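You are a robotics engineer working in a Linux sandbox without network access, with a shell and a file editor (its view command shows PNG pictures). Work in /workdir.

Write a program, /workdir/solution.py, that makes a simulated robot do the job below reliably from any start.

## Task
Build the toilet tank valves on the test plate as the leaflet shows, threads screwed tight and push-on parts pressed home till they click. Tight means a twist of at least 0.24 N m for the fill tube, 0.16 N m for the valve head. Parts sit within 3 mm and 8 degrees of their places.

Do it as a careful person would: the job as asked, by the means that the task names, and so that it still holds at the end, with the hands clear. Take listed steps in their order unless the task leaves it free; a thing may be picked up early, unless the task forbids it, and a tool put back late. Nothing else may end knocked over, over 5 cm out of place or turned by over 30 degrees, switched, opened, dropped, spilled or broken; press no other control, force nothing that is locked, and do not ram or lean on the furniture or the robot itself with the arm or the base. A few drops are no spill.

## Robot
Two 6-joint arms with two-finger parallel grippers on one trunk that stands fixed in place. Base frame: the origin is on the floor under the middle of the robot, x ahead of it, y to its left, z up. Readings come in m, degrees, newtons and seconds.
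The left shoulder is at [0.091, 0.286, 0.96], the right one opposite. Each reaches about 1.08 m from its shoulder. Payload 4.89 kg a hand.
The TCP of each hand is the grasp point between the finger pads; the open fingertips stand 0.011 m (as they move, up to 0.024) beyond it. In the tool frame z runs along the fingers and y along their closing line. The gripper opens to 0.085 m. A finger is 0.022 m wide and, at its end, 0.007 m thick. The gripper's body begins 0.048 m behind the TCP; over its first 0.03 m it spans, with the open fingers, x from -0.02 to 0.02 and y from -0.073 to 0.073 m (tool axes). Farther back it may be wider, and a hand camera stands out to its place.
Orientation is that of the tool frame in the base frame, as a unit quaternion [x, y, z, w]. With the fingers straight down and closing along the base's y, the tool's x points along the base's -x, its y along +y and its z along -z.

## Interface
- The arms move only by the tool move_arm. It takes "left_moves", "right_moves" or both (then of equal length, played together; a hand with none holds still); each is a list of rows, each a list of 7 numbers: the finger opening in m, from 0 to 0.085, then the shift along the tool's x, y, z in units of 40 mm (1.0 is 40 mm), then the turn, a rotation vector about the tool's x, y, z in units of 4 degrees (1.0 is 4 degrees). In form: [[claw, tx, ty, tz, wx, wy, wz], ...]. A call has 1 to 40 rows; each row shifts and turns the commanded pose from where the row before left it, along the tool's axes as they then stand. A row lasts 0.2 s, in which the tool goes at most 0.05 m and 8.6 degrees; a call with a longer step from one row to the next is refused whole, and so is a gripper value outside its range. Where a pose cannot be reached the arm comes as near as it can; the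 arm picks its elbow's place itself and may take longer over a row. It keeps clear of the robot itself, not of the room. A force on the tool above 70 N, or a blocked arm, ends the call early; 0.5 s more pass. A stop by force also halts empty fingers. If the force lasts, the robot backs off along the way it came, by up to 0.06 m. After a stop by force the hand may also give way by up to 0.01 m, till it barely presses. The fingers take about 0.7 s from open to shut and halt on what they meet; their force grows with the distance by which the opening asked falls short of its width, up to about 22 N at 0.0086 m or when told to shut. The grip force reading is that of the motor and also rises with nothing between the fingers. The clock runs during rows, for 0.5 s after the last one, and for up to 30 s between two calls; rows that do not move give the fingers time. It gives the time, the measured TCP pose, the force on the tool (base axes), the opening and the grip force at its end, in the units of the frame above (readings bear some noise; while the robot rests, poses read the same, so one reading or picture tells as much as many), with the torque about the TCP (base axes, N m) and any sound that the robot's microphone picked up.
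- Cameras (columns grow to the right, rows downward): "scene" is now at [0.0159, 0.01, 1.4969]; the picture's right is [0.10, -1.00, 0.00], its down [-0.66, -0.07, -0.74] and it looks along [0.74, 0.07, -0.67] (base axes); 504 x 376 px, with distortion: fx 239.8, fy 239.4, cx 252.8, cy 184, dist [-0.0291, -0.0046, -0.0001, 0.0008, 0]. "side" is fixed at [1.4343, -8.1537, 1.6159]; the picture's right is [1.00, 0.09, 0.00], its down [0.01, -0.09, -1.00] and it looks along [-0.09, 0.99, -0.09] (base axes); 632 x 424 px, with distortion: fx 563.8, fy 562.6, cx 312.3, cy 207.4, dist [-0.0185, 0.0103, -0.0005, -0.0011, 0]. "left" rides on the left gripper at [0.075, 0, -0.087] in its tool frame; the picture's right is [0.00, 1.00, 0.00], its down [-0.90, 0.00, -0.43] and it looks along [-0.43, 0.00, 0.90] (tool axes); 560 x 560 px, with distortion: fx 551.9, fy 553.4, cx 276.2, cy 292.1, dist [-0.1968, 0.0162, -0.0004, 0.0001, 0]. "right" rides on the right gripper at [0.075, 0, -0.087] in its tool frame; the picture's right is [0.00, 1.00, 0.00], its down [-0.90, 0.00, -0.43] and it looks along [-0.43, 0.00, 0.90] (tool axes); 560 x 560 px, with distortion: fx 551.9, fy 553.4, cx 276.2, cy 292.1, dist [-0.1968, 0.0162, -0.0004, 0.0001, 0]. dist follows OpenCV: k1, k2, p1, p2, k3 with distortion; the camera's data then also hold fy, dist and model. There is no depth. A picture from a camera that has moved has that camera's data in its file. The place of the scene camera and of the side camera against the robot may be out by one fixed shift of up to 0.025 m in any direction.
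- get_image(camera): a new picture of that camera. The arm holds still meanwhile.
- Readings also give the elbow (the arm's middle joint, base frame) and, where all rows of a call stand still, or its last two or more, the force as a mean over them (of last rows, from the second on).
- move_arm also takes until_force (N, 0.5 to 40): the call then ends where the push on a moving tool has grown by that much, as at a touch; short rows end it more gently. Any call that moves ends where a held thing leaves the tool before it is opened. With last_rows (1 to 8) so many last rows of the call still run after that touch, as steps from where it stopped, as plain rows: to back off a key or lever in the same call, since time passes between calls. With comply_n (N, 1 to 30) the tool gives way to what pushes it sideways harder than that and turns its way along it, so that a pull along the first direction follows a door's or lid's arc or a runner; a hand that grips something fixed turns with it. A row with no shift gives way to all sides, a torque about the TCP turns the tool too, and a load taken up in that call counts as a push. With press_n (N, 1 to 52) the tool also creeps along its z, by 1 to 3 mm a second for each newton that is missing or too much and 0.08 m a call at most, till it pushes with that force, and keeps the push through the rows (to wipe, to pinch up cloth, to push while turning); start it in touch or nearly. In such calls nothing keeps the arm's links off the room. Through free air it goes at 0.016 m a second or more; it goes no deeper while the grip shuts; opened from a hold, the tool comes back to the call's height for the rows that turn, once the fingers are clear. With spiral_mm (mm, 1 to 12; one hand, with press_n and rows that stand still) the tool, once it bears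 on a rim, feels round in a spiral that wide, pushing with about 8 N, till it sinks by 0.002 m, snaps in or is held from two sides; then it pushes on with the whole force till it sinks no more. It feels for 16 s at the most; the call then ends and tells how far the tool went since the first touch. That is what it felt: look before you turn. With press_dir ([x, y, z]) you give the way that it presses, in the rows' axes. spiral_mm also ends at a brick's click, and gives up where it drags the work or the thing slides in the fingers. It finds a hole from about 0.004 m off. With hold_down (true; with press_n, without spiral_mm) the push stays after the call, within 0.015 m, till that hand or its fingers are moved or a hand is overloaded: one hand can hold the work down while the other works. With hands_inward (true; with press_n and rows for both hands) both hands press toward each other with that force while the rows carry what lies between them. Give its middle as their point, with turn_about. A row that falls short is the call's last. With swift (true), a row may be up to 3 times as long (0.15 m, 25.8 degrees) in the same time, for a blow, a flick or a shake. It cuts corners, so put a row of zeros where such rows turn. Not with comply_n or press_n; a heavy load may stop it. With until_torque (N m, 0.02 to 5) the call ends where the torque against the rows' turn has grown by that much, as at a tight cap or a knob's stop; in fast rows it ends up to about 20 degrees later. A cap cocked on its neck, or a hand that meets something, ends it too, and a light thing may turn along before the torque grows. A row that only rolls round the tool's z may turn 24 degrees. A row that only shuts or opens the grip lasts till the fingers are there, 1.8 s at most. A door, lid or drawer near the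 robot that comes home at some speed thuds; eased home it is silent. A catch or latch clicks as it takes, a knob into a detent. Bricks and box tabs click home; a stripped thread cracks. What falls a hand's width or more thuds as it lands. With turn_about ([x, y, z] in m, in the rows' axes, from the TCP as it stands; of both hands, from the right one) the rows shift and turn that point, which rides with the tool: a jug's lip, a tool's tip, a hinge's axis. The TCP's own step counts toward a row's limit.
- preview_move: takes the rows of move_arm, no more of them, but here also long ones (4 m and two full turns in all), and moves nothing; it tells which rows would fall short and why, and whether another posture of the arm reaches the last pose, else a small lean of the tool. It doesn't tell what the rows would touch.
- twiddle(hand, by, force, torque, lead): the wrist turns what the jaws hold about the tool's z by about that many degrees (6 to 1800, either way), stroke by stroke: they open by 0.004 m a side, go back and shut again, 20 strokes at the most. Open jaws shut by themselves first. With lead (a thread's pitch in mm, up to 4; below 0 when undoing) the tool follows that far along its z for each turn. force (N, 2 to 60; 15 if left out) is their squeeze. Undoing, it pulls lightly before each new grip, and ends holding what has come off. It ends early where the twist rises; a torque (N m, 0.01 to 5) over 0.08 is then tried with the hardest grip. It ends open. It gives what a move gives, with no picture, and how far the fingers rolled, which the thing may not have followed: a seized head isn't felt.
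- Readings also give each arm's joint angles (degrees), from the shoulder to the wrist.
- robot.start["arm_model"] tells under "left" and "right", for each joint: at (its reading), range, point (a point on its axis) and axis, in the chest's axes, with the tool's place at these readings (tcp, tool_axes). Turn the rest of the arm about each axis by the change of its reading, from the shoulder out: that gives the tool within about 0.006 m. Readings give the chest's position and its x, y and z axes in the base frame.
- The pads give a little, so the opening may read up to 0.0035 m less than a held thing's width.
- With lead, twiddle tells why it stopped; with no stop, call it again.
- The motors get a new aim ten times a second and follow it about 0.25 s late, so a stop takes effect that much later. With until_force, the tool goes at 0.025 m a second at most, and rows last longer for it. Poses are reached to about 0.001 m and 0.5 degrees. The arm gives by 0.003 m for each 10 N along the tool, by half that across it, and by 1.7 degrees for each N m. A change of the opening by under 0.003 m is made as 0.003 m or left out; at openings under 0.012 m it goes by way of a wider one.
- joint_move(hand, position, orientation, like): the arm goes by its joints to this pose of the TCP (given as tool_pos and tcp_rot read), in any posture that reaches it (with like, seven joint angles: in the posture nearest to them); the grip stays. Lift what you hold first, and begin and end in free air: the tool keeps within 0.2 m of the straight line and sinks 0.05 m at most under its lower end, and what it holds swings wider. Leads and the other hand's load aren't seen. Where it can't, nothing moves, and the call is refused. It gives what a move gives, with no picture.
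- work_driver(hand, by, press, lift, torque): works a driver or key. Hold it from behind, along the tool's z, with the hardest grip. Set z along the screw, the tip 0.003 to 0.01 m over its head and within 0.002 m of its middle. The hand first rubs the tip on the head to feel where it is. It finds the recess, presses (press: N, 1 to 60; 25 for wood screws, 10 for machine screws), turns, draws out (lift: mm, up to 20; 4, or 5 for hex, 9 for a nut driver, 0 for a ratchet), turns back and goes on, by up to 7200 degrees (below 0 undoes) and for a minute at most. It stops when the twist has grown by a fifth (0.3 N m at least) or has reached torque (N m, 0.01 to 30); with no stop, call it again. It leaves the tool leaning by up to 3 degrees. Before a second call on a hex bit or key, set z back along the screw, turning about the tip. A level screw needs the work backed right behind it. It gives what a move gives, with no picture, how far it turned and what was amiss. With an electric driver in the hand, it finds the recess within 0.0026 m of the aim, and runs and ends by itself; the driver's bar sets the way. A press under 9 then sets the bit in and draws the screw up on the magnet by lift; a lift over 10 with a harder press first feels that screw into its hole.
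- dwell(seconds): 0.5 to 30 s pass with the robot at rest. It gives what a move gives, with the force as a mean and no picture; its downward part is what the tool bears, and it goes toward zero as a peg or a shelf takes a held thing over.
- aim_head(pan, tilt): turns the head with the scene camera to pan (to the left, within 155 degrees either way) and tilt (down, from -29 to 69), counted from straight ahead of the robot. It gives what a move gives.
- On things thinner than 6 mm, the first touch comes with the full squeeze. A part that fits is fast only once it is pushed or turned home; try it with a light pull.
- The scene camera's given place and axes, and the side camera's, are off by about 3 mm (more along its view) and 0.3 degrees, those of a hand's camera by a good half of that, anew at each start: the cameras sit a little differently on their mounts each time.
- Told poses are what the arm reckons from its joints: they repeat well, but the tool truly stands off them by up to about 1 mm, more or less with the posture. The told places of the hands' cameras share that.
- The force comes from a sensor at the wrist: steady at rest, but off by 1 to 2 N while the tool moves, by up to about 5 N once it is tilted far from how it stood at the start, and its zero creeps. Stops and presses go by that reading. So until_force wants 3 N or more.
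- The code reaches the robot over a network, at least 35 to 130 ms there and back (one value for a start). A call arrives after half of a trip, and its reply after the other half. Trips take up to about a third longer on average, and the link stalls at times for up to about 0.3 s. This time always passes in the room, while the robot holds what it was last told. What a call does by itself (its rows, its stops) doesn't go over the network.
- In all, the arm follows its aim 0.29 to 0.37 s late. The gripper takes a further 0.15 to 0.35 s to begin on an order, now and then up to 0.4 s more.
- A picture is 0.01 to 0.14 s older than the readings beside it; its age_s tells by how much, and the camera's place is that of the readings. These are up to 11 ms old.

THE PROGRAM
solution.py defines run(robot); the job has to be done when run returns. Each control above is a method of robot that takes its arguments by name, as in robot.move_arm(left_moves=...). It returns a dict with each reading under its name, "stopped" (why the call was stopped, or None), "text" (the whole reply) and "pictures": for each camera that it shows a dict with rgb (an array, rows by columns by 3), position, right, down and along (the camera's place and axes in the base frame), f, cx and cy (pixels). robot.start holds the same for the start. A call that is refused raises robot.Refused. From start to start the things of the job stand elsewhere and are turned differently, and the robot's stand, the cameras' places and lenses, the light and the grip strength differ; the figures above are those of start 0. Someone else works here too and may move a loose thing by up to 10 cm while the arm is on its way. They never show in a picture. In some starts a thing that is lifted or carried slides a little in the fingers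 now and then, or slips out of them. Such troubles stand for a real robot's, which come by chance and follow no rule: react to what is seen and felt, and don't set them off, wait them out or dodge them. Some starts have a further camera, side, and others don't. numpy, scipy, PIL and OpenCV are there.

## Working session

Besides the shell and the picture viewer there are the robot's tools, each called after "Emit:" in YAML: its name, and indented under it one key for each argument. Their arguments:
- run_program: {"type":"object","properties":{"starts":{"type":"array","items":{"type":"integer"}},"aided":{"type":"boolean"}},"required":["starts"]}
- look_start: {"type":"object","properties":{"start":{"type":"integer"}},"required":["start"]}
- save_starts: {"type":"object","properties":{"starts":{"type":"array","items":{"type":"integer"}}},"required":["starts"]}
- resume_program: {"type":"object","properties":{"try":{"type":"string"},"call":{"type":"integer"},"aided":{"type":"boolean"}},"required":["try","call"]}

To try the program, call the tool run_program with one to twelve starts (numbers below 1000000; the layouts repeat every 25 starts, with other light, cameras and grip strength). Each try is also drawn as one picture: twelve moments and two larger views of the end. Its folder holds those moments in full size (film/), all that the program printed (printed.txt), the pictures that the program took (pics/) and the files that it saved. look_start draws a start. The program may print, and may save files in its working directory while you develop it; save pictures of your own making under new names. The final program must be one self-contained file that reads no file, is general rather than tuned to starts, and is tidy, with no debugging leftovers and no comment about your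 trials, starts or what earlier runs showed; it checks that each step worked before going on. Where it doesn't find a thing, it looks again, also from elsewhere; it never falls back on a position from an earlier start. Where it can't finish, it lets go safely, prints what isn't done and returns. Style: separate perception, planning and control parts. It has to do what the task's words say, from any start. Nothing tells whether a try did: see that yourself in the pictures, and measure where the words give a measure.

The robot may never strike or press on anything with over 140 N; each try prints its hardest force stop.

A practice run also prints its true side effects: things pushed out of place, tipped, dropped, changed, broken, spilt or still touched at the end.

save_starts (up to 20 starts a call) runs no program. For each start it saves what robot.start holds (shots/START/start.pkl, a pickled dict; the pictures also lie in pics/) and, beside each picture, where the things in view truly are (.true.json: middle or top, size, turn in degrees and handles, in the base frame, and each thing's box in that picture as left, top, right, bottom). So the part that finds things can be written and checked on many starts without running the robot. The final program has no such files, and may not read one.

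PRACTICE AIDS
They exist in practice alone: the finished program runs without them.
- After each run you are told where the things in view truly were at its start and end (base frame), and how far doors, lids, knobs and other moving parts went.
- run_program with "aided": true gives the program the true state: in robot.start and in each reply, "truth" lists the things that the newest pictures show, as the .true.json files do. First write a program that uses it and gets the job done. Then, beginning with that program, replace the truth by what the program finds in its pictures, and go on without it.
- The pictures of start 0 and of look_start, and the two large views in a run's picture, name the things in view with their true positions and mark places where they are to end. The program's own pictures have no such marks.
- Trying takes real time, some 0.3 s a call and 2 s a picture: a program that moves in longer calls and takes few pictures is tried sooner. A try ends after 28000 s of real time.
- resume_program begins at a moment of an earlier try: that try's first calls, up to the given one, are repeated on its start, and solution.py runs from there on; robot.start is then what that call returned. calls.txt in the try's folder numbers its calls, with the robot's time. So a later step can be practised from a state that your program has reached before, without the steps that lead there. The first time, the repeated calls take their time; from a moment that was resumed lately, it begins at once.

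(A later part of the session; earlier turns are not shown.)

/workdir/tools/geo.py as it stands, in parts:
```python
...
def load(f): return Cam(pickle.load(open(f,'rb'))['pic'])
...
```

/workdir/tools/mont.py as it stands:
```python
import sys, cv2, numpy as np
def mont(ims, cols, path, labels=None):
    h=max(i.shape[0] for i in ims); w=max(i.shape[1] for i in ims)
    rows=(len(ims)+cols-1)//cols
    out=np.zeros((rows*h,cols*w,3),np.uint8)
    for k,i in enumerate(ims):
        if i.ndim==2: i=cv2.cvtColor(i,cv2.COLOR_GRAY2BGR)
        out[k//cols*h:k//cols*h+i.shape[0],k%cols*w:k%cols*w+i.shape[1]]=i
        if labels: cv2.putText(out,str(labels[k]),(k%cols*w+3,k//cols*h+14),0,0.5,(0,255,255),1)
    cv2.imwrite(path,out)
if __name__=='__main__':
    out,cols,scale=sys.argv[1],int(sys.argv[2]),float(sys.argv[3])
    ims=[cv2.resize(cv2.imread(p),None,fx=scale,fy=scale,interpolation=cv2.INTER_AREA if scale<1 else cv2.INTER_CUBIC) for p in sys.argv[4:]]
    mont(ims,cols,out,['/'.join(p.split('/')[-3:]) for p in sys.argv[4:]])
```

```bash
cd /workdir && cat src/40_control.py src/50_job.py
```

```text
# ======================================================================================
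# Control
# ======================================================================================

class Hand:
    """One hand: turns tool poses into rows, and keeps its readings and what it holds."""

    def __init__(self, robot, side, planner):
        self.robot, self.side, self.planner = robot, side, planner
        self.reading = robot.start
        self.opening = WIDEST               # the opening asked for
        self.mount = None                   # its camera's true place in the frame of the told one
        self.offset = np.zeros(3)           # what its told places lack to agree with the other hand's
        self.part = self.hold = None        # what it holds, and that part's pose in the tool's frame
        self.clicked = False                # whether a click was heard since this was last cleared

    @property
    def tool(self):
        return Frame(self.reading[self.side + "_tool_pos"] + self.offset,
                     Rotation.from_quat(self.reading[self.side + "_tcp_rot"]).as_matrix())

    @property
    def width(self):
        return self.reading[self.side + "_width"]

    def grips(self, part):
        """Whether the fingers bear on something as wide as a part."""
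        return (self.reading[self.side + "_gripper_force"] > 2
                and part.width - 0.009 < self.width < 2 * part.radius + 0.004)

    def _call(self, control, **arguments):
        """Calls a control of the robot and tells why it was stopped, if it was."""
        try:
            self.reading = getattr(self.robot, control)(**arguments)
        except self.robot.Refused as refusal:
            raise Trouble("the robot refused a move: %s" % refusal) from None
        self.clicked |= bool(re.search(r"heard:.*(snap|click)", self.reading["text"]))
        return self.reading["stopped"]

    def _rows(self, start, goal, step):
        turn = Rotation.from_matrix(start.axes.T @ goal.axes).as_rotvec()
        count = int(np.ceil(max(np.linalg.norm(goal.origin - start.origin) / step,
                                np.degrees(np.linalg.norm(turn)) / 8, 1)))
        shift = start.inner(goal.origin) / count
        return [[float(value) for value in (self.opening, *shift @ rotation(turn * i / count) / 0.04,
                                            *np.degrees(turn) / count / 4)] for i in range(count)]

    def follow(self, legs, wait=0, **options):
        """Goes straight from one to the next of (tool pose, length of a row), then waits some rows."""
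        poses = [self.tool] + [goal for goal, _ in legs]
        rows = [row for start, (goal, step) in zip(poses, legs) for row in self._rows(start, goal, step)]
        rows += [[float(self.opening)] + [0.0] * 6] * wait
        for first in range(0, len(rows), 40):
            stopped = self._call("move_arm", **{self.side + "_moves": rows[first:first + 40]}, **options)
            if stopped:
                return stopped
        return None

    def line(self, goal, step=0.01, **options):
        return self.follow([(goal, step)], **options)

    def travel(self, goal):
        """Goes to a tool pose by a free way."""
        load = None if self.part is None else part_spheres(self.part, self.hold)
        for _ in range(2):
            path = self.planner.path(self.side, self.tool, goal, max(self.width, self.opening), load)
            stopped = self.follow([(tool, 0.04) for tool in path], wait=1)
            if stopped:
                raise Trouble("the %s hand was stopped: %s" % (self.side, stopped))
            if np.linalg.norm(self.tool.origin - goal.origin) < 0.012:
                return
        raise Trouble("the %s hand fell short of where it was sent" % self.side)

    def rise(self, by, step=0.012, **options):
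        return self.line(self.planner.arms[self.side].within_reach(self.tool.shifted(by * UP)), step, **options)

    def grip(self, opening):
        self.opening = opening
        self.follow([], wait=1)

    def release(self, part):
        self.grip(open_width(part))
        self.part = self.hold = None

    def press(self, force, rows=5, **options):
        """Pushes straight down with a force."""
        return self.follow([], wait=rows, press_n=force, press_dir=[float(v) for v in -UP @ self.tool.axes], **options)

    def twiddle(self, by, torque, lead):
        """Turns what is between the jaws; tells how far, and whether the twist rose to the torque."""
        stopped = self._call("twiddle", hand=self.side, by=by, force=20, torque=torque, lead=lead)
        self.opening = min(self.width, WIDEST)
        return abs(self.reading.get("fingers rolled", 0.0)), "rose to the torque" in (stopped or "")

    def view(self, picture=None):
        picture = picture or self.robot.get_image(camera=self.side)["pictures"][self.side]
        return View(dict(picture, position=picture["position"] + self.offset), self.tool, self.width, self.mount)


# ======================================================================================
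# The job
# ======================================================================================

ATTEMPTS = 8                # carries that one part may take
THREAD_PITCH = 2            # mm
THREAD_LENGTH = 0.006       # a part rests this much over its place before it is screwed down


class Job:
    """Finds the things, then fetches, fits and checks one part after the other."""

    def __init__(self, robot):
        self.planner = Planner(robot.start)
        self.hands = {side: Hand(robot, side, self.planner) for side in SIDES}
        self.first_views = [hand.view(robot.start["pictures"][side]) for side, hand in self.hands.items()]
        self.busy = None
        self.world = None

    # ---- looking

    def use(self, side):
        """A hand to work with; the other one gets out of its way."""
        for other in self.hands.values():
            if other.side != side:
                self.park(other)
        self.busy = self.hands[side]
        return self.busy

    def park(self, hand):
        rest = self.planner.resting(hand.side)
        if np.linalg.norm(hand.tool.origin - rest.origin) > 0.015:
            hand.travel(rest)

    def look(self, target, distance, earlier=(), **wishes):
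        """A view of a point, from another direction than the earlier views."""
        side, tool = self.planner.viewpoint(target, distance, busy=self.busy and self.busy.side,
                                            unlike=[view.camera.axes[:, 2] for view in earlier], **wishes)
        hand = self.use(side)
        hand.opening = WIDEST
        hand.travel(tool)
        return hand.view()

    def find_fixture(self):
        """Finds the plate: beyond doubt in one view, or at the same place in two."""
        hunches = []
        for view in chain(self.first_views, (self.look(target, 0.52) for target in self.planner.search_targets())):
            plate, score = find_plate(view)
            if score > CLEAR or score > SEEN and any(
                    np.linalg.norm(plate.origin - other.origin) < 0.03 for other in hunches):
                self.world = self.planner.world = World(plate)
                return
            if score > FAINT:
                hunches.append(plate)
        raise Trouble("the test plate was not found")

    def calibrate(self, side):
        """From views all round: the plate as a hand has it, and how the camera sits on that hand."""
        plate, views = self.world.plate, []
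        while len(views) < 7:
            views.append(self.look(plate.origin, 0.27, views, sides=(side,), ignore=("plate", *STATION_Y)))
            if len(views) == 1:
                closer, score = find_plate(views[0])
                if score > SEEN and np.linalg.norm(closer.origin - plate.origin) < 0.05:
                    plate = closer
            if len(views) >= 4:
                plate, mount, score = calibrate(views, plate)
                if score > CLEAR:
                    return plate, mount
        raise Trouble("the %s camera does not show the plate clearly" % side)

    def survey(self):
        self.find_fixture()
        left, right = self.hands["left"], self.hands["right"]
        self.world.plate, right.mount = self.calibrate("right")
        plate, left.mount = self.calibrate("left")
        left.offset = self.world.plate.origin - plate.origin
        chart([self.look(target, 0.46) for target in self.planner.survey_targets()], self.world)

    def guesses(self, part, near):
        """Poses that a part may have: the one it had, then what shows around a point, then all over the bench."""
        if part in self.world.poses:
            yield self.world.poses[part]
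        views = []
        for pitch in (20, 40):
            for target in [near] + sorted(self.planner.survey_targets(), key=lambda at: np.linalg.norm(at - near)):
                view = self.look(target, 0.40, views[-7:-6], pitch=pitch)
                views.append(view)
                sighting = best_of(part, search(part, [view], self.world, anyhow=True), [view], self.world)
                if np.linalg.norm(target - self.world.plate.origin) < 0.15:
                    sighting = max(sighting, seated_pose(part, [view], self.world), key=lambda seen: seen.score)
                if sighting.score > FAINT:
                    yield sighting.pose

    def find(self, part, near):
        """Looks until a loose part is seen for sure, and gives the close views of it."""
        world = self.world
        for pose in self.guesses(part, near):
            world.poses[part], views = pose, []
            while len(views) < 3:
                views.append(self.look(pose.at(part.height / 2), 0.27, views, ignore=(part.name,)))
                notice(views[-1], world, [other for other in LEAFLET_ORDER if other not in (part, *world.fitted)])
                sighting = max(refine(part, pose, views, others(world, part)),
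                               best_of(part, search(part, views[-1:], world), views, world),
                               key=lambda seen: seen.score)
                if sighting.score < FAINT:
                    break
                pose = world.poses[part] = sighting.pose
                if sighting.score > (CLEAR if len(views) == 1 else SEEN):
                    return views
            del world.poses[part]
        raise Missing("it was not found")

    # ---- handling

    def check_hold(self, hand):
        """Makes sure that the hand still has its part, and measures how the part sits in the fingers."""
        if not hand.grips(hand.part):
            raise Trouble("it left the fingers")
        sighting = held_pose(hand.part, hand.hold, hand.view())
        if sighting.score < FAINT:
            raise Trouble("it does not sit in the fingers as it should")
        hand.hold = sighting.pose

    def take(self, part, transfer, views):
        """Grasps a part and lifts it."""
        world, hand = self.world, self.use(transfer.side)
        pose, hold = world.poses[part], transfer.grasp.hold(part)
        tool = tool_for(hold, pose, transfer.take_axes)
        top = max(pose.base[2], pose.at(part.height)[2]) + part.radius * np.hypot(*pose.axis[:2])
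        hand.opening = open_width(part)
        hand.travel(self.planner.arms[hand.side].within_reach(tool.shifted((top + 0.04 - tool.origin[2]) * UP)))
        view, cover = hand.view(), others(world, part)
        if showing([view], part, pose) and refine(part, pose, [view], cover).score < FAINT:
            raise Trouble("it is no longer where it was")
        pose = world.poses[part] = refine(part, pose, views + [view], cover).pose
        tool = tool_for(hold, pose, transfer.take_axes)
        hand.line(self.planner.arms[hand.side].within_reach(tool.shifted((top + 0.03 - tool.origin[2]) * UP)))
        hand.follow([(tool.shifted(0.004 * UP), 0.005), (tool, 0.002)], until_force=6)
        if np.linalg.norm(hand.tool.origin - tool.origin) > 0.004:
            raise Trouble("the fingers met something on their way down")
        hand.grip(part.width - 0.006 if part.soft else 0.0)
        if not hand.grips(part):
            raise Trouble("the fingers did not close on it")
        hand.part, hand.hold = part, tool_for(hold, pose, hand.tool.axes).relate(pose)
        hand.hold.base += (tool.origin - hand.tool.origin) @ hand.tool.axes * (1, 0, 1)
        del world.poses[part]
        hand.rise(0.03, 0.008)
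        self.check_hold(hand)
        return hand

    def put_down(self, hand, spot, axes):
        """Sets the held part down on the bench."""
        part, tool = hand.part, tool_for(hand.hold, spot, axes)
        hand.travel(tool.shifted(0.02 * UP))
        hand.line(tool.shifted(-0.008 * UP), 0.002, until_force=4)
        hand.release(part)
        self.world.poses[part] = spot
        hand.rise(0.06)

    def insert(self, hand, axes):
        """Lowers the held part onto its seat, feeling for the way in where it lands on a rim."""
        part, place = hand.part, self.world.place_of(hand.part)
        entry, rest = part.entry - part.home, THREAD_LENGTH * bool(part.twist)

        def aim(rise):
            return tool_for(hand.hold, place.raised(rise), axes)

        def height():
            return hand.tool.carry(hand.hold).base[2] - place.base[2]

        hand.travel(aim(entry + 0.010))
        self.check_hold(hand)
        hand.line(aim(entry + 0.005), 0.004)
        hand.clicked = False
        for _ in range(3):
            legs = [(height() - 0.010, 0.002), (rest + 0.004, 0.005), (rest - 0.008, 0.002)]
            hand.follow([(hand.tool.shifted((level - height()) * UP), step) for level, step in legs
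                         if rest - 0.009 < level < height()], until_force=4)
            if hand.clicked or height() < rest + part.leeway:
                return
            if not hand.grips(part):
                raise Trouble("it left the fingers")
            hand.press(8, spiral_mm=5)
        raise Trouble("it does not go onto its seat")

    def fit(self, hand, axes):
        """Puts the held part on its seat and makes it fast there."""
        part = hand.part
        self.insert(hand, axes)
        for force in (15, 21):
            if part.clicks and not hand.clicked:
                hand.press(force)
        hand.release(part)
        self.world.poses[part] = self.world.place_of(part).raised(THREAD_LENGTH * bool(part.twist))
        hand.rise(0.05)
        if part.clicks and not hand.clicked:
            self.push_home(part)
        if part.twist:
            self.screw(part)

    def push_home(self, part):
        """Presses on a part's top with the fingertips till it clicks."""
        opening = 0.014 if part is OVERFLOW else 0.0
        side, tool = self.planner.from_above(self.world.place_of(part).at(part.height + 0.015), opening)
        hand = self.use(side)
        hand.opening = opening
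        hand.travel(tool)
        hand.clicked = False
        hand.line(tool.shifted(-0.022 * UP), 0.002, until_force=4)
        for force in (22, 30, 38):
            if not hand.clicked:
                hand.press(force)
        hand.rise(0.04)
        if not hand.clicked:
            raise Trouble("it did not click")

    def screw(self, part):
        """Turns a part down its thread till the twist has risen to its torque."""
        grip = part.band[1] - 0.005 if part.band[0] > 0.02 else part.band[0] + 0.002
        side, tool = self.planner.from_above(self.world.poses[part].at(grip), part.width)
        hand = self.use(side)
        hand.opening = open_width(part)
        hand.travel(tool)
        hand.line(tool)
        turned, tight = 0.0, False
        for _ in range(3):
            if not tight:
                angle, tight = hand.twiddle(720, part.twist, THREAD_PITCH)
                turned += angle
        hand.rise(0.05)
        if not tight:
            raise Trouble("it did not come tight")

    def check_fit(self, part):
        """Makes sure by looking that a part sits at its place."""
        world, views = self.world, []
        while len(views) < 3:
            views.append(self.look(world.place_of(part).at(part.height / 2), 0.25, views, pitch=40,
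                                   ignore=self.planner.supports(part)))
            sighting = seated_pose(part, views, world)
            if sighting.score > SEEN:
                world.poses[part] = sighting.pose
                if np.linalg.norm(sighting.pose.base - world.place_of(part).base) < 0.003:
                    return
        raise Trouble("it does not sit at its place")

    def recover(self, part):
        """Frees the busy hand after trouble; tells where to look for the part."""
        hand = self.busy
        near = hand.tool.origin * (1, 1, 0) + self.world.bench_z * UP
        if hand.part is not None and hand.grips(part):
            hand.rise(0.02)
            self.put_down(hand, *self.planner.setting_down(hand.side, part, hand.hold))
        else:
            hand.release(part)
            hand.rise(0.06)
        return near

    def install(self, part):
        """Gets a part from wherever it is to its place, with new attempts after trouble."""
        world = self.world
        near = world.poses.get(part, world.place_of(part)).base
        for _ in range(ATTEMPTS):
            try:
                views = self.find(part, near)
                transfer = self.planner.transfer(part)
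                hand = self.take(part, transfer, views)
                if not transfer.final:
                    self.put_down(hand, transfer.goal, transfer.put_axes)
                    continue
                self.fit(hand, transfer.put_axes)
                self.check_fit(part)
                world.fitted.append(part)
                return
            except Missing:
                raise
            except Trouble as trouble:
                print("%s: %s" % (part.name, trouble))
                near = self.recover(part)
        raise Trouble("it could not be fitted")

    def clear_hands(self):
        for hand in sorted(self.hands.values(), key=lambda hand: hand is not self.busy):
            self.park(hand)


def run(robot):
    job = Job(robot)
    try:
        job.survey()
        for part in LEAFLET_ORDER:
            job.install(part)
    except Trouble as trouble:
        print("Stopped: %s" % trouble)
    job.clear_hands()
```

```bash
cd /workdir && sed -n 258,308p src/20_perception.py; cat tools/dev.py tools/trace.py tools/lib.py tools/plantest.py tools/build.sh tools/pick.py
```

```text
            weights.append(clarity)
            hits.append(clarity * (abs(miss) < max(0.0006 * scale, 1.3)))
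        if not slopes:
            return values, 0.0
        slopes, misses, weights = (np.concatenate(rows) for rows in (slopes, misses, weights))
        support, step = float(np.concatenate(hits).mean()), np.zeros(len(spread))
        for tolerance in (reach, reach / 2, reach / 3, reach / 3):
            trust = weights / (1 + ((misses - slopes @ step) / tolerance) ** 2) / 0.0012 ** 2
            step = np.linalg.solve(slopes.T @ (slopes * trust[:, None]) + np.eye(len(spread)),
                                   slopes.T @ (trust * misses) - values / spread)
        values = values + step * spread
    return values, support


def covered(points, eye, cover):
    """Which points lie behind any of the (solid, pose) in `cover`."""
    behind, rays = np.zeros(len(points), bool), unit(points - eye)
    for solid, pose in cover:
        near = (np.linalg.norm(np.cross(rays, pose.at(solid.height / 2) - eye), axis=1)
                < np.hypot(solid.radius, solid.height / 2))
        if near.any():
            frame = Frame(pose.base, facing_axes(pose.axis, eye - pose.base))
            behind[near] |= hidden(solid, frame.inner(points[near]), frame.inner(eye))
    return behind


@lru_cache(maxsize=None)
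def template(solid, angle, distance):
    """The outline of a solid from a rounded angle off its axis (tens of degrees) and distance (log scale)."""
    angle, distance = np.radians(np.clip(10 * angle, 3, 177)), np.exp(distance / 2)
    return outline(solid, distance * np.sin(angle), solid.height / 2 + distance * np.cos(angle))


def rate(view, solid, colour, middles, axes, edge_count, skin_count):
    """Rough scores for many poses of a solid at once, from that many points of its edges and of its skin."""
    def some(rows, count):
        return rows[((np.arange(count) + 0.5) * len(rows) / count).astype(int)]

    sights = view.camera.origin - middles
    frames, distances = facing_axes(axes, sights), np.linalg.norm(sights, axis=1)
    angles = np.degrees(np.arccos(np.clip((sights * axes).sum(1) / distances, -1, 1)))
    keys = np.round(angles / 10) + 1j * np.round(2 * np.log(distances))
    scores = np.ones(len(middles))
    for key in np.unique(keys):
        points, tangents, skin = template(solid, key.real, key.imag)
        like = keys == key

        def pixels(local):
            return view.project(middles[like, None] + (local - solid.height / 2 * UP) @ frames[like].swapaxes(1, 2))

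        if edge_count:
import pickle as _pk, time as _time
class Spy:
    """logs calls, keeps the truth"""
    def __init__(s,robot,quiet=False):
        s._r=robot; s.start=robot.start; s.Refused=robot.Refused; s.truth={}; s.last=robot.start; s.n=0; s.quiet=quiet; s.tag=''
        s._tr(robot.start)
    def _tr(s,r):
        s.now={t['name']:t for t in r.get('truth',[])}; s.truth.update(s.now)
    def __getattr__(s,name):
        def call(**kw):
            s.n+=1
            r=getattr(s._r,name)(**kw)
            if name=='get_image':
                s._tr(r)
                p=dict(r['pictures'][kw['camera']]); rgb=p.pop('rgb')
                cv2.imwrite('v%03d.png'%s.n,rgb[...,::-1])
                _pk.dump({'pic':p,'side':kw['camera'],'read':{k:v for k,v in s.last.items() if k not in('pictures','truth','text')},'truth':s.now,'tag':s.tag},open('v%03d.pkl'%s.n,'wb'))
                return r
            if 'time' not in r: return r
            s.last=r
            side=kw.get('hand') or ('left' if 'left_moves' in kw else 'right')
            extra=[l for l in r['text'].split('\n') if not l.startswith(('time','left_','right_','chest','head pan','left joints','right joints','stopped')) and l!=r['stopped']]
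            opts={k:v for k,v in kw.items() if not k.endswith('_moves') and k not in('hand','press_dir')}
            if (not s.quiet or opts or r['stopped'] or extra) and (s.quiet!=2 or name=='twiddle' or extra or (r['stopped'] and 'until_force' not in kw)):
                print('  #%d %.0fs'%(s.n,r['time']),side[0],len(kw.get(side+'_moves',[])),opts or '',r[side+'_tool_pos'],'F',r[side+'_ft_force'],'Tz',r[side+'_torque'][2],'w',r[side+'_width'],r[side+'_gripper_force'],(r['stopped'] or '').replace('the force on the tool changed by as much as was asked','FORCE').replace('stopped in ','').split('; the commanded')[0][:160],extra or '')
            return r
        return call
def true_pose(t,part):
    c=np.array(t['centre'],float); tl=np.radians(t['tilt']); ax=level(float(t['yaw']))*np.sin(tl)+UP*np.cos(tl)
    if t['tilt']<1: c[2]=t['foot_top_z'][0]+part.height/2
    return Pose(c-ax*part.height/2,ax)
def true_world(T):
    p=np.array(T['guide post']['centre']); o=np.array(T['overflow tube']['centre'])
    hd=T['guide post']['yaw']+90; rack=fixture([p[0],p[1],0.74],hd)
    w=World(fixture(rack.outer([-0.05,-0.32,0.026]),hd),rack)
    w.leaflet=fixture(w.plate.outer([0.24,-0.1,-0.026]),hd)
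    w.surveyed=True
    for part in LEAFLET_ORDER: w.poses[part]=true_pose(T[part.name],part)
    return w

# ---- dev tracing
import builtins as _b, traceback as _tb, sys as _sys
np.set_printoptions(suppress=True,linewidth=250,precision=1)
_LOG=open('log.txt','w'); _S={}
def log(*a): _b.print(*a,file=_LOG,flush=True)
def print(*a):
    log(*a)
    if not str(a[0]).startswith('  #'): _b.print('#%d'%_S['r'].n,*a)
def _terr(part,pose):
    t=_S['r'].now.get(part.name)
    if t is None or pose is None: return ''
    return 'err %s tilt %s'%((pose.at(part.height/2)-t['centre'])*1e3,t['tilt'])
def _wrap(obj,name,before=None,after=None):
    d=globals() if obj is None else None
    f=d[name] if d else getattr(obj,name)
    def g(*a,**k):
        if before: before(*a,**k)
        r=f(*a,**k)
        if after: after(r,*a,**k)
        return r
    if d: d[name]=g
    else: setattr(obj,name,g)
def _tag(t): _S['r'].tag=t
_wrap(Job,'find_fixture',lambda j:_tag('search'))
_wrap(Job,'calibrate',lambda j,s:_tag('plate'),lambda r,j,s:_tag('survey'))
_wrap(None,'find_plate',None,lambda r,v:log('find_plate %.2f'%r[1],None if r[0] is None else r[0].origin*1e3))
_wrap(None,'calibrate',None,lambda r,*a:log('calibrate %.2f'%r[2],r[0].origin*1e3,'%.2f'%heading_of(r[0].axes[:,0]),r[1].origin*1e3))
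def _chart(r,vs,w):
    log('chart leaflet',w.leaflet and w.plate.inner(w.leaflet.origin)*1e3,'rack',w.rack is not None)
    for p in LEAFLET_ORDER:
        t=_S['r'].truth.get(p.name)
        if p not in w.poses: print('CHART missing',p.name)
        elif t and np.linalg.norm(w.poses[p].at(p.height/2)-t['centre'])>0.008: print('CHART wrong',p.name)
_wrap(None,'chart',None,_chart)
_wrap(Job,'find',lambda j,p,n:(_tag('close '+p.name),log('== find',p.name,'#%d'%_S['r'].n)),lambda r,j,p,n:log(' found',len(r),'views score %.2f'%refine(p,j.world.poses[p],r,others(j.world,p)).score,j.world.plate.inner(j.world.poses[p].base)*1e3,j.world.poses[p].axis*100,_terr(p,j.world.poses[p])))
_wrap(Job,'take',lambda j,p,t,v:(_tag('hover '+p.name),log(' take',t.side,t.grasp,'final',t.final,'cost %.1f'%t.cost)))
_wrap(Job,'check_hold',lambda j,h:_tag(('over ' if _S.get('ins') else 'lifted ')+h.part.name))
_wrap(Job,'insert',lambda j,h,a:_S.update(ins=1),lambda r,j,h,a:(_S.update(ins=0),log(' inserted',(h.tool.carry(h.hold).base-j.world.place_of(h.part).base)*1e3)))
_wrap(Job,'recover',lambda j,p:_S.update(ins=0))
_wrap(None,'held_pose',None,lambda r,p,h,v:log(' held %.2f'%r.score,'moved',(r.pose.base-h.base)*1e3,'%.1f'%angle_between(r.pose.axis,h.axis),_terr(p,v.tool.carry(r.pose))))
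_wrap(Job,'check_fit',lambda j,p:_tag('fitted '+p.name))
_wrap(Job,'push_home',lambda j,p:print('PUSH from top',p.name))
_wrap(None,'seated_pose',None,lambda r,p,vs,w:log(' seated %.2f'%r.score,None if r.pose is None else (r.pose.base-w.place_of(p).base)*1e3,_terr(p,r.pose)))
def _press(h,f,rows=5,**k):
    if 'spiral_mm' in k:
        w=h.planner.world; print('SPIRAL',h.part.name,(h.tool.carry(h.hold).base-w.place_of(h.part).base)*1e3)
_wrap(Hand,'press',_press)
def _notice0(v,w,ps): _S['n']=dict(w.poses)
def _notice1(r,v,w,ps):
    for p in ps:
        if w.poses.get(p) is not _S['n'].get(p): print('NOTICE',p.name,w.plate.inner(w.poses[p].base)*1e3,_S['n'].get(p) and w.plate.inner(_S['n'][p].base)*1e3,_terr(p,w.poses[p]))
_wrap(None,'notice',_notice0,_notice1)
_wrap(Job,'install',None,lambda r,j,p:_pk.dump({'n':_S['r'].n,'world':(j.world.plate.origin,j.world.plate.axes)},open('state.pkl','wb')))
_run=run
def run(robot):
    _S['r']=Spy(robot,True)
    try: _run(_S['r'])
    except Exception: print(_tb.format_exc()[-900:])
    print('END %.0fs'%_S['r'].last['time'])
import sys,glob,pickle,os,time,json
sys.path.insert(0,'/workdir/tools')
from mont import mont
exec(''.join(open('/workdir/'+f).read() for f in ['src/00_head.py','src/10_things.py','src/20_perception.py','src/30_planning.py','tools/dev.py']))
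np.set_printoptions(suppress=True,linewidth=200,precision=2)
PARTS={p.name:p for p in LEAFLET_ORDER}
def recs(pat):
    for f in sorted(glob.glob('/workdir/runs/%s/v*.pkl'%pat)):
        d=pickle.load(open(f,'rb'))
        if d['side'] in SIDES: d['f']=f; d['run']=f.split('/')[-2]; yield d
def view_of(d,mount=None):
    p=dict(d['pic']); p['rgb']=cv2.imread(d['f'][:-3]+'png')[...,::-1].copy(); r=d['read']; s=d['side']
    return View(p,Frame(np.array(r[s+'_tool_pos'],float),Rotation.from_quat(r[s+'_tcp_rot']).as_matrix()),r[s+'_width'],mount)
def draw(v,items,zoom=1,crop=None,mask=False,gamma=0.6):
    im=((v.rgb[...,::-1]/255.)**gamma*255).astype(np.uint8).copy()
    if mask: im[~v.free]=im[~v.free]//2+np.array([0,0,90],np.uint8)
    c0=0
    if crop is not None:
        c=v.project(crop[0]); r=crop[1]; c0=complex(int(c.real)-r,int(c.imag)-r)
        im=cv2.warpAffine(im,np.array([[1,0,-c0.real],[0,1,-c0.imag]]),(2*r,2*r))
    im=cv2.resize(im,None,fx=zoom,fy=zoom,interpolation=cv2.INTER_CUBIC)
    for solid,pose in items:
        P,T,S=seen_outline(v,solid,pose)
        for q in v.project(P):
            q=(q-c0+0.5+0.5j)*zoom-0.5-0.5j; cv2.circle(im,(int(round(q.real*8)),int(round(q.imag*8))),10,(255,0,255),-1,cv2.LINE_AA,3)
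    return im[::-1,::-1].copy()
def true_plate(run):
    for d in recs(run):
        t=d['truth'].get('guide post')
        if t:
            p=t['centre']; hd=t['yaw']+90; return fixture(fixture([p[0],p[1],0.74],hd).outer([-0.05,-0.32,0.026]),hd)
def start_views(s):
    st=pickle.load(open('/workdir/shots/%d/start.pkl'%s,'rb'))
    return {k:View(st['pictures'][k],Frame(np.array(st[k+'_tool_pos'],float),Rotation.from_quat(st[k+'_tcp_rot']).as_matrix()),st[k+'_width']) for k in SIDES}
def start_truth(s):
    T={}
    for f in glob.glob(f'/workdir/shots/{s}/pics/*.true.json'):
        for t in json.load(open(f))['things']: T[t['name']]=t
    return T
import sys,glob,json,pickle,time
src=''.join(open(f).read() for f in ['src/00_head.py','src/10_things.py','src/30_planning.py','tools/dev.py'])
exec(src)
for s in map(int,sys.argv[1:]):
    T={}
    for f in glob.glob(f'shots/{s}/pics/*.true.json'):
        for t in json.load(open(f))['things']: T[t['name']]=t
    st=pickle.load(open(f'shots/{s}/start.pkl','rb'))
    P=Planner(st); w=P.world=true_world(T); w.leaflet=None; out=[]; t0=time.time()
    for part in LEAFLET_ORDER:
        txt=part.name.split()[-1][:4]+':'
        try:
            for k in range(3):
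                tr=P.transfer(part); txt+='%s%d(%.1f)'%(tr.side[0].upper(),tr.grasp.tilt,tr.cost)+('' if tr.final else '>')
                h=tr.grasp.hold(part); a=tool_for(h,w.poses[part],tr.take_axes); b=tool_for(h,tr.goal,tr.put_axes)
                P.path(tr.side,P.resting(tr.side),a,open_width(part)) if 0 else None
                del w.poses[part]
                rise=part.entry-part.home+0.008 if tr.final else 0.02
                P.path(tr.side,a.shifted(0.025*UP),b.shifted(rise*UP),part.width,part_spheres(part,h))
                w.poses[part]=tr.goal
                if tr.final: break
            if part.twist:
                sd,tool=P.screwing(part,w.poses[part].raised(0.006)); txt+='[%s%.1f]'%(sd[0],angle_between(tool.axes[:,2],-UP))
        except Trouble as e: txt+=' !!'+str(e)
        w.poses[part]=w.place_of(part); w.fitted.append(part); out.append(txt)
    print(s,' '.join(out),'%.0fs'%(time.time()-t0))
#!/bin/bash
cd /workdir
if [ "$1" = final ]; then cat src/*.py > solution.py; else cat src/*.py tools/dev.py tools/trace.py "$@" > solution.py; fi
python -m py_compile solution.py && wc -l solution.py
import glob,pickle,cv2,sys,os
sys.path.insert(0,'tools')
from mont import mont
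cols,sc=int(sys.argv[1]),float(sys.argv[2]); ims=[];lb=[]
for a in sys.argv[3:]:
    run,tag=a.split(':')
    for f in sorted(glob.glob('runs/%s/v*.pkl'%run)):
        d=pickle.load(open(f,'rb'))
        if tag in d['tag'] and d['side']!='scene':
            ims.append(cv2.resize(cv2.imread(f[:-3]+'png')[::-1,::-1],None,fx=sc,fy=sc,interpolation=cv2.INTER_AREA)); lb.append(run[-2:]+f[-8:-4]+' '+d['tag'])
            if os.environ.get('V'): r=d['read']; s=d['side']; print(lb[-1],s,r[s+'_tool_pos'],r[s+'_width'],r[s+'_gripper_force'])
mont(ims,cols,'tmp/m.png',lb)
```

View /workdir/start0/pics/000_scene.png

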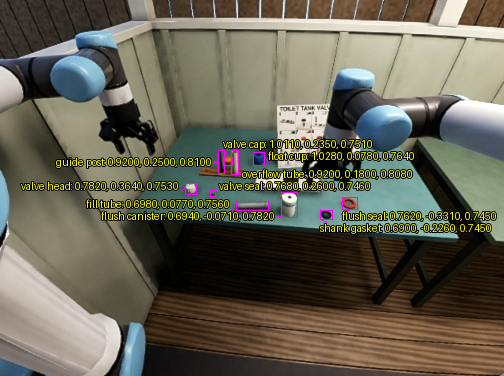

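```bash
cd /workdir && ls runs | tail -30; ls runs/015_start7; grep -v "^ *$" runs/015_start7/log.txt | tail -30; ls shots | head -30; ls shots/7
```

```text
008_start6
009_start6
010_start6
011_start0
012_start13
012_start14
012_start16
012_start19
012_start2
012_start3
012_start4
012_start8
013_start1
013_start10
013_start11
013_start12
013_start16
013_start5
013_start7
013_start9
014_start0
014_start6
015_start0
015_start11
015_start16
015_start19
015_start3
015_start4
015_start7
015_start8
calls.txt
film
film.png
log.txt
pics
printed.txt
solution.py
state.pkl
v003.pkl
v003.png
v005.pkl
v005.png
v007.pkl
v007.png
v009.pkl
v009.png
v012.pkl
v012.png
v014.pkl
v014.png
v016.pkl
v016.png
v018.pkl
v018.png
v020.pkl
v020.png
v022.pkl
v022.png
v024.pkl
v024.png
v026.pkl
v026.png
v028.pkl
v028.png
v031.pkl
v031.png
v033.pkl
v033.png
v036.pkl
v036.png
v041.pkl
v041.png
v043.pkl
v043.png
v051.pkl
v051.png
v053.pkl
v053.png
v057.pkl
v057.png
v061.pkl
v061.png
v065.pkl
v065.png
v069.pkl
v069.png
v073.pkl
v073.png
v077.pkl
v077.png
v081.pkl
v081.png
  #46 138s l 5 {'press_n': 8, 'spiral_mm': 5} [0.8201, 0.0249, 0.7913] F [0.6, -0.4, 1.4] Tz 0.01 w 0.0421 25.3 row 5 (left hand): it sank and bears again, or is held from two sides ['the left tool went since the first touch: [-0.0001, -0.0005, -0.0284]']
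  #47 139s l 4 {'until_force': 4} [0.8201, 0.025, 0.7913] F [0.9, -0.1, 1.5] Tz 0.01 w 0.0421 25.8 row 3 (left hand): FORCE 
 inserted [ 0.2 -1.1 -1.2]
 seated 0.92 [ 0.1 -0.3 -0.5] err [ 0.8 -0.3 -0.8] tilt 0
== find fill tube #51
 found 1 views score 0.72 [ 67.2 175.1  -5.5] [-99.8  -0.8  -6.8] err [-0.2  0.4  0. ] tilt 92
fill tube: no hand has room to take it
== find fill tube #55
 found 1 views score 0.70 [ 67.4 175.2  -5.5] [-99.8  -0.8  -6.9] err [-0.   0.4 -0.1] tilt 92
fill tube: no hand has room to take it
== find fill tube #59
 found 1 views score 0.70 [ 67.4 175.1  -5.6] [-99.8  -0.8  -6.9] err [-0.   0.4 -0.2] tilt 92
fill tube: no hand has room to take it
== find fill tube #63
 found 1 views score 0.71 [ 67.4 175.   -5.7] [-99.8  -0.9  -6.9] err [ 0.1  0.2 -0.2] tilt 92
fill tube: no hand has room to take it
== find fill tube #67
 found 1 views score 0.70 [ 67.2 175.1  -5.4] [-99.8  -0.8  -6.6] err [-0.2  0.3  0.2] tilt 92
fill tube: no hand has room to take it
== find fill tube #71
 found 1 views score 0.68 [ 67.2 175.2  -5.6] [-99.8  -0.7  -6.7] err [-0.2  0.5 -0.1] tilt 92
fill tube: no hand has room to take it
== find fill tube #75
 found 1 views score 0.70 [ 67.2 175.3  -5.5] [-99.8  -0.9  -6.9] err [-0.2  0.4 -0.1] tilt 92
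fill tube: no hand has room to take it
== find fill tube #79
 found 1 views score 0.69 [ 67.4 175.2  -5.7] [-99.8  -0.8  -6.8] err [-0.   0.4 -0.2] tilt 92
fill tube: no hand has room to take it
Stopped: it could not be fitted
END 243s
0
1
10
11
12
13
14
15
16
17
18
19
2
20
21
22
23
24
3
4
5
6
7
8
9
pics
start.pkl
```

```bash
cd /workdir && python tools/pick.py 2 1 015_start7:"close fill" >/dev/null; python - <<'E'
import cv2
a=cv2.imread('/workdir/runs/015_start7/v053.png')[::-1,::-1]
import glob,pickle
fs=[f for f in sorted(glob.glob('/workdir/runs/015_start8/v*.pkl')) if 'close fill' in pickle.load(open(f,'rb'))['tag']]
b=cv2.imread(fs[0][:-3]+'png')[::-1,::-1]
cv2.imwrite('/workdir/tmp/m.png',cv2.hconcat([a.copy(),b.copy()]))
E
grep "found" runs/015_start8/log.txt | head -3
```

```text
 found 1 views score 0.92 [-38.6 321.  -26. ] [  0.  -0. 100.] err [ 1.2 -1.2 -1.4] tilt 0
 found 1 views score 0.71 [122.8 147.1  -5.9] [-93.7  34.5  -5.8] err [ 0.5 -0.7 -0.9] tilt 92
 found 1 views score 0.73 [122.8 147.1  -6.1] [-93.7  34.4  -5.9] err [ 0.4 -0.7 -1.2] tilt 92
```

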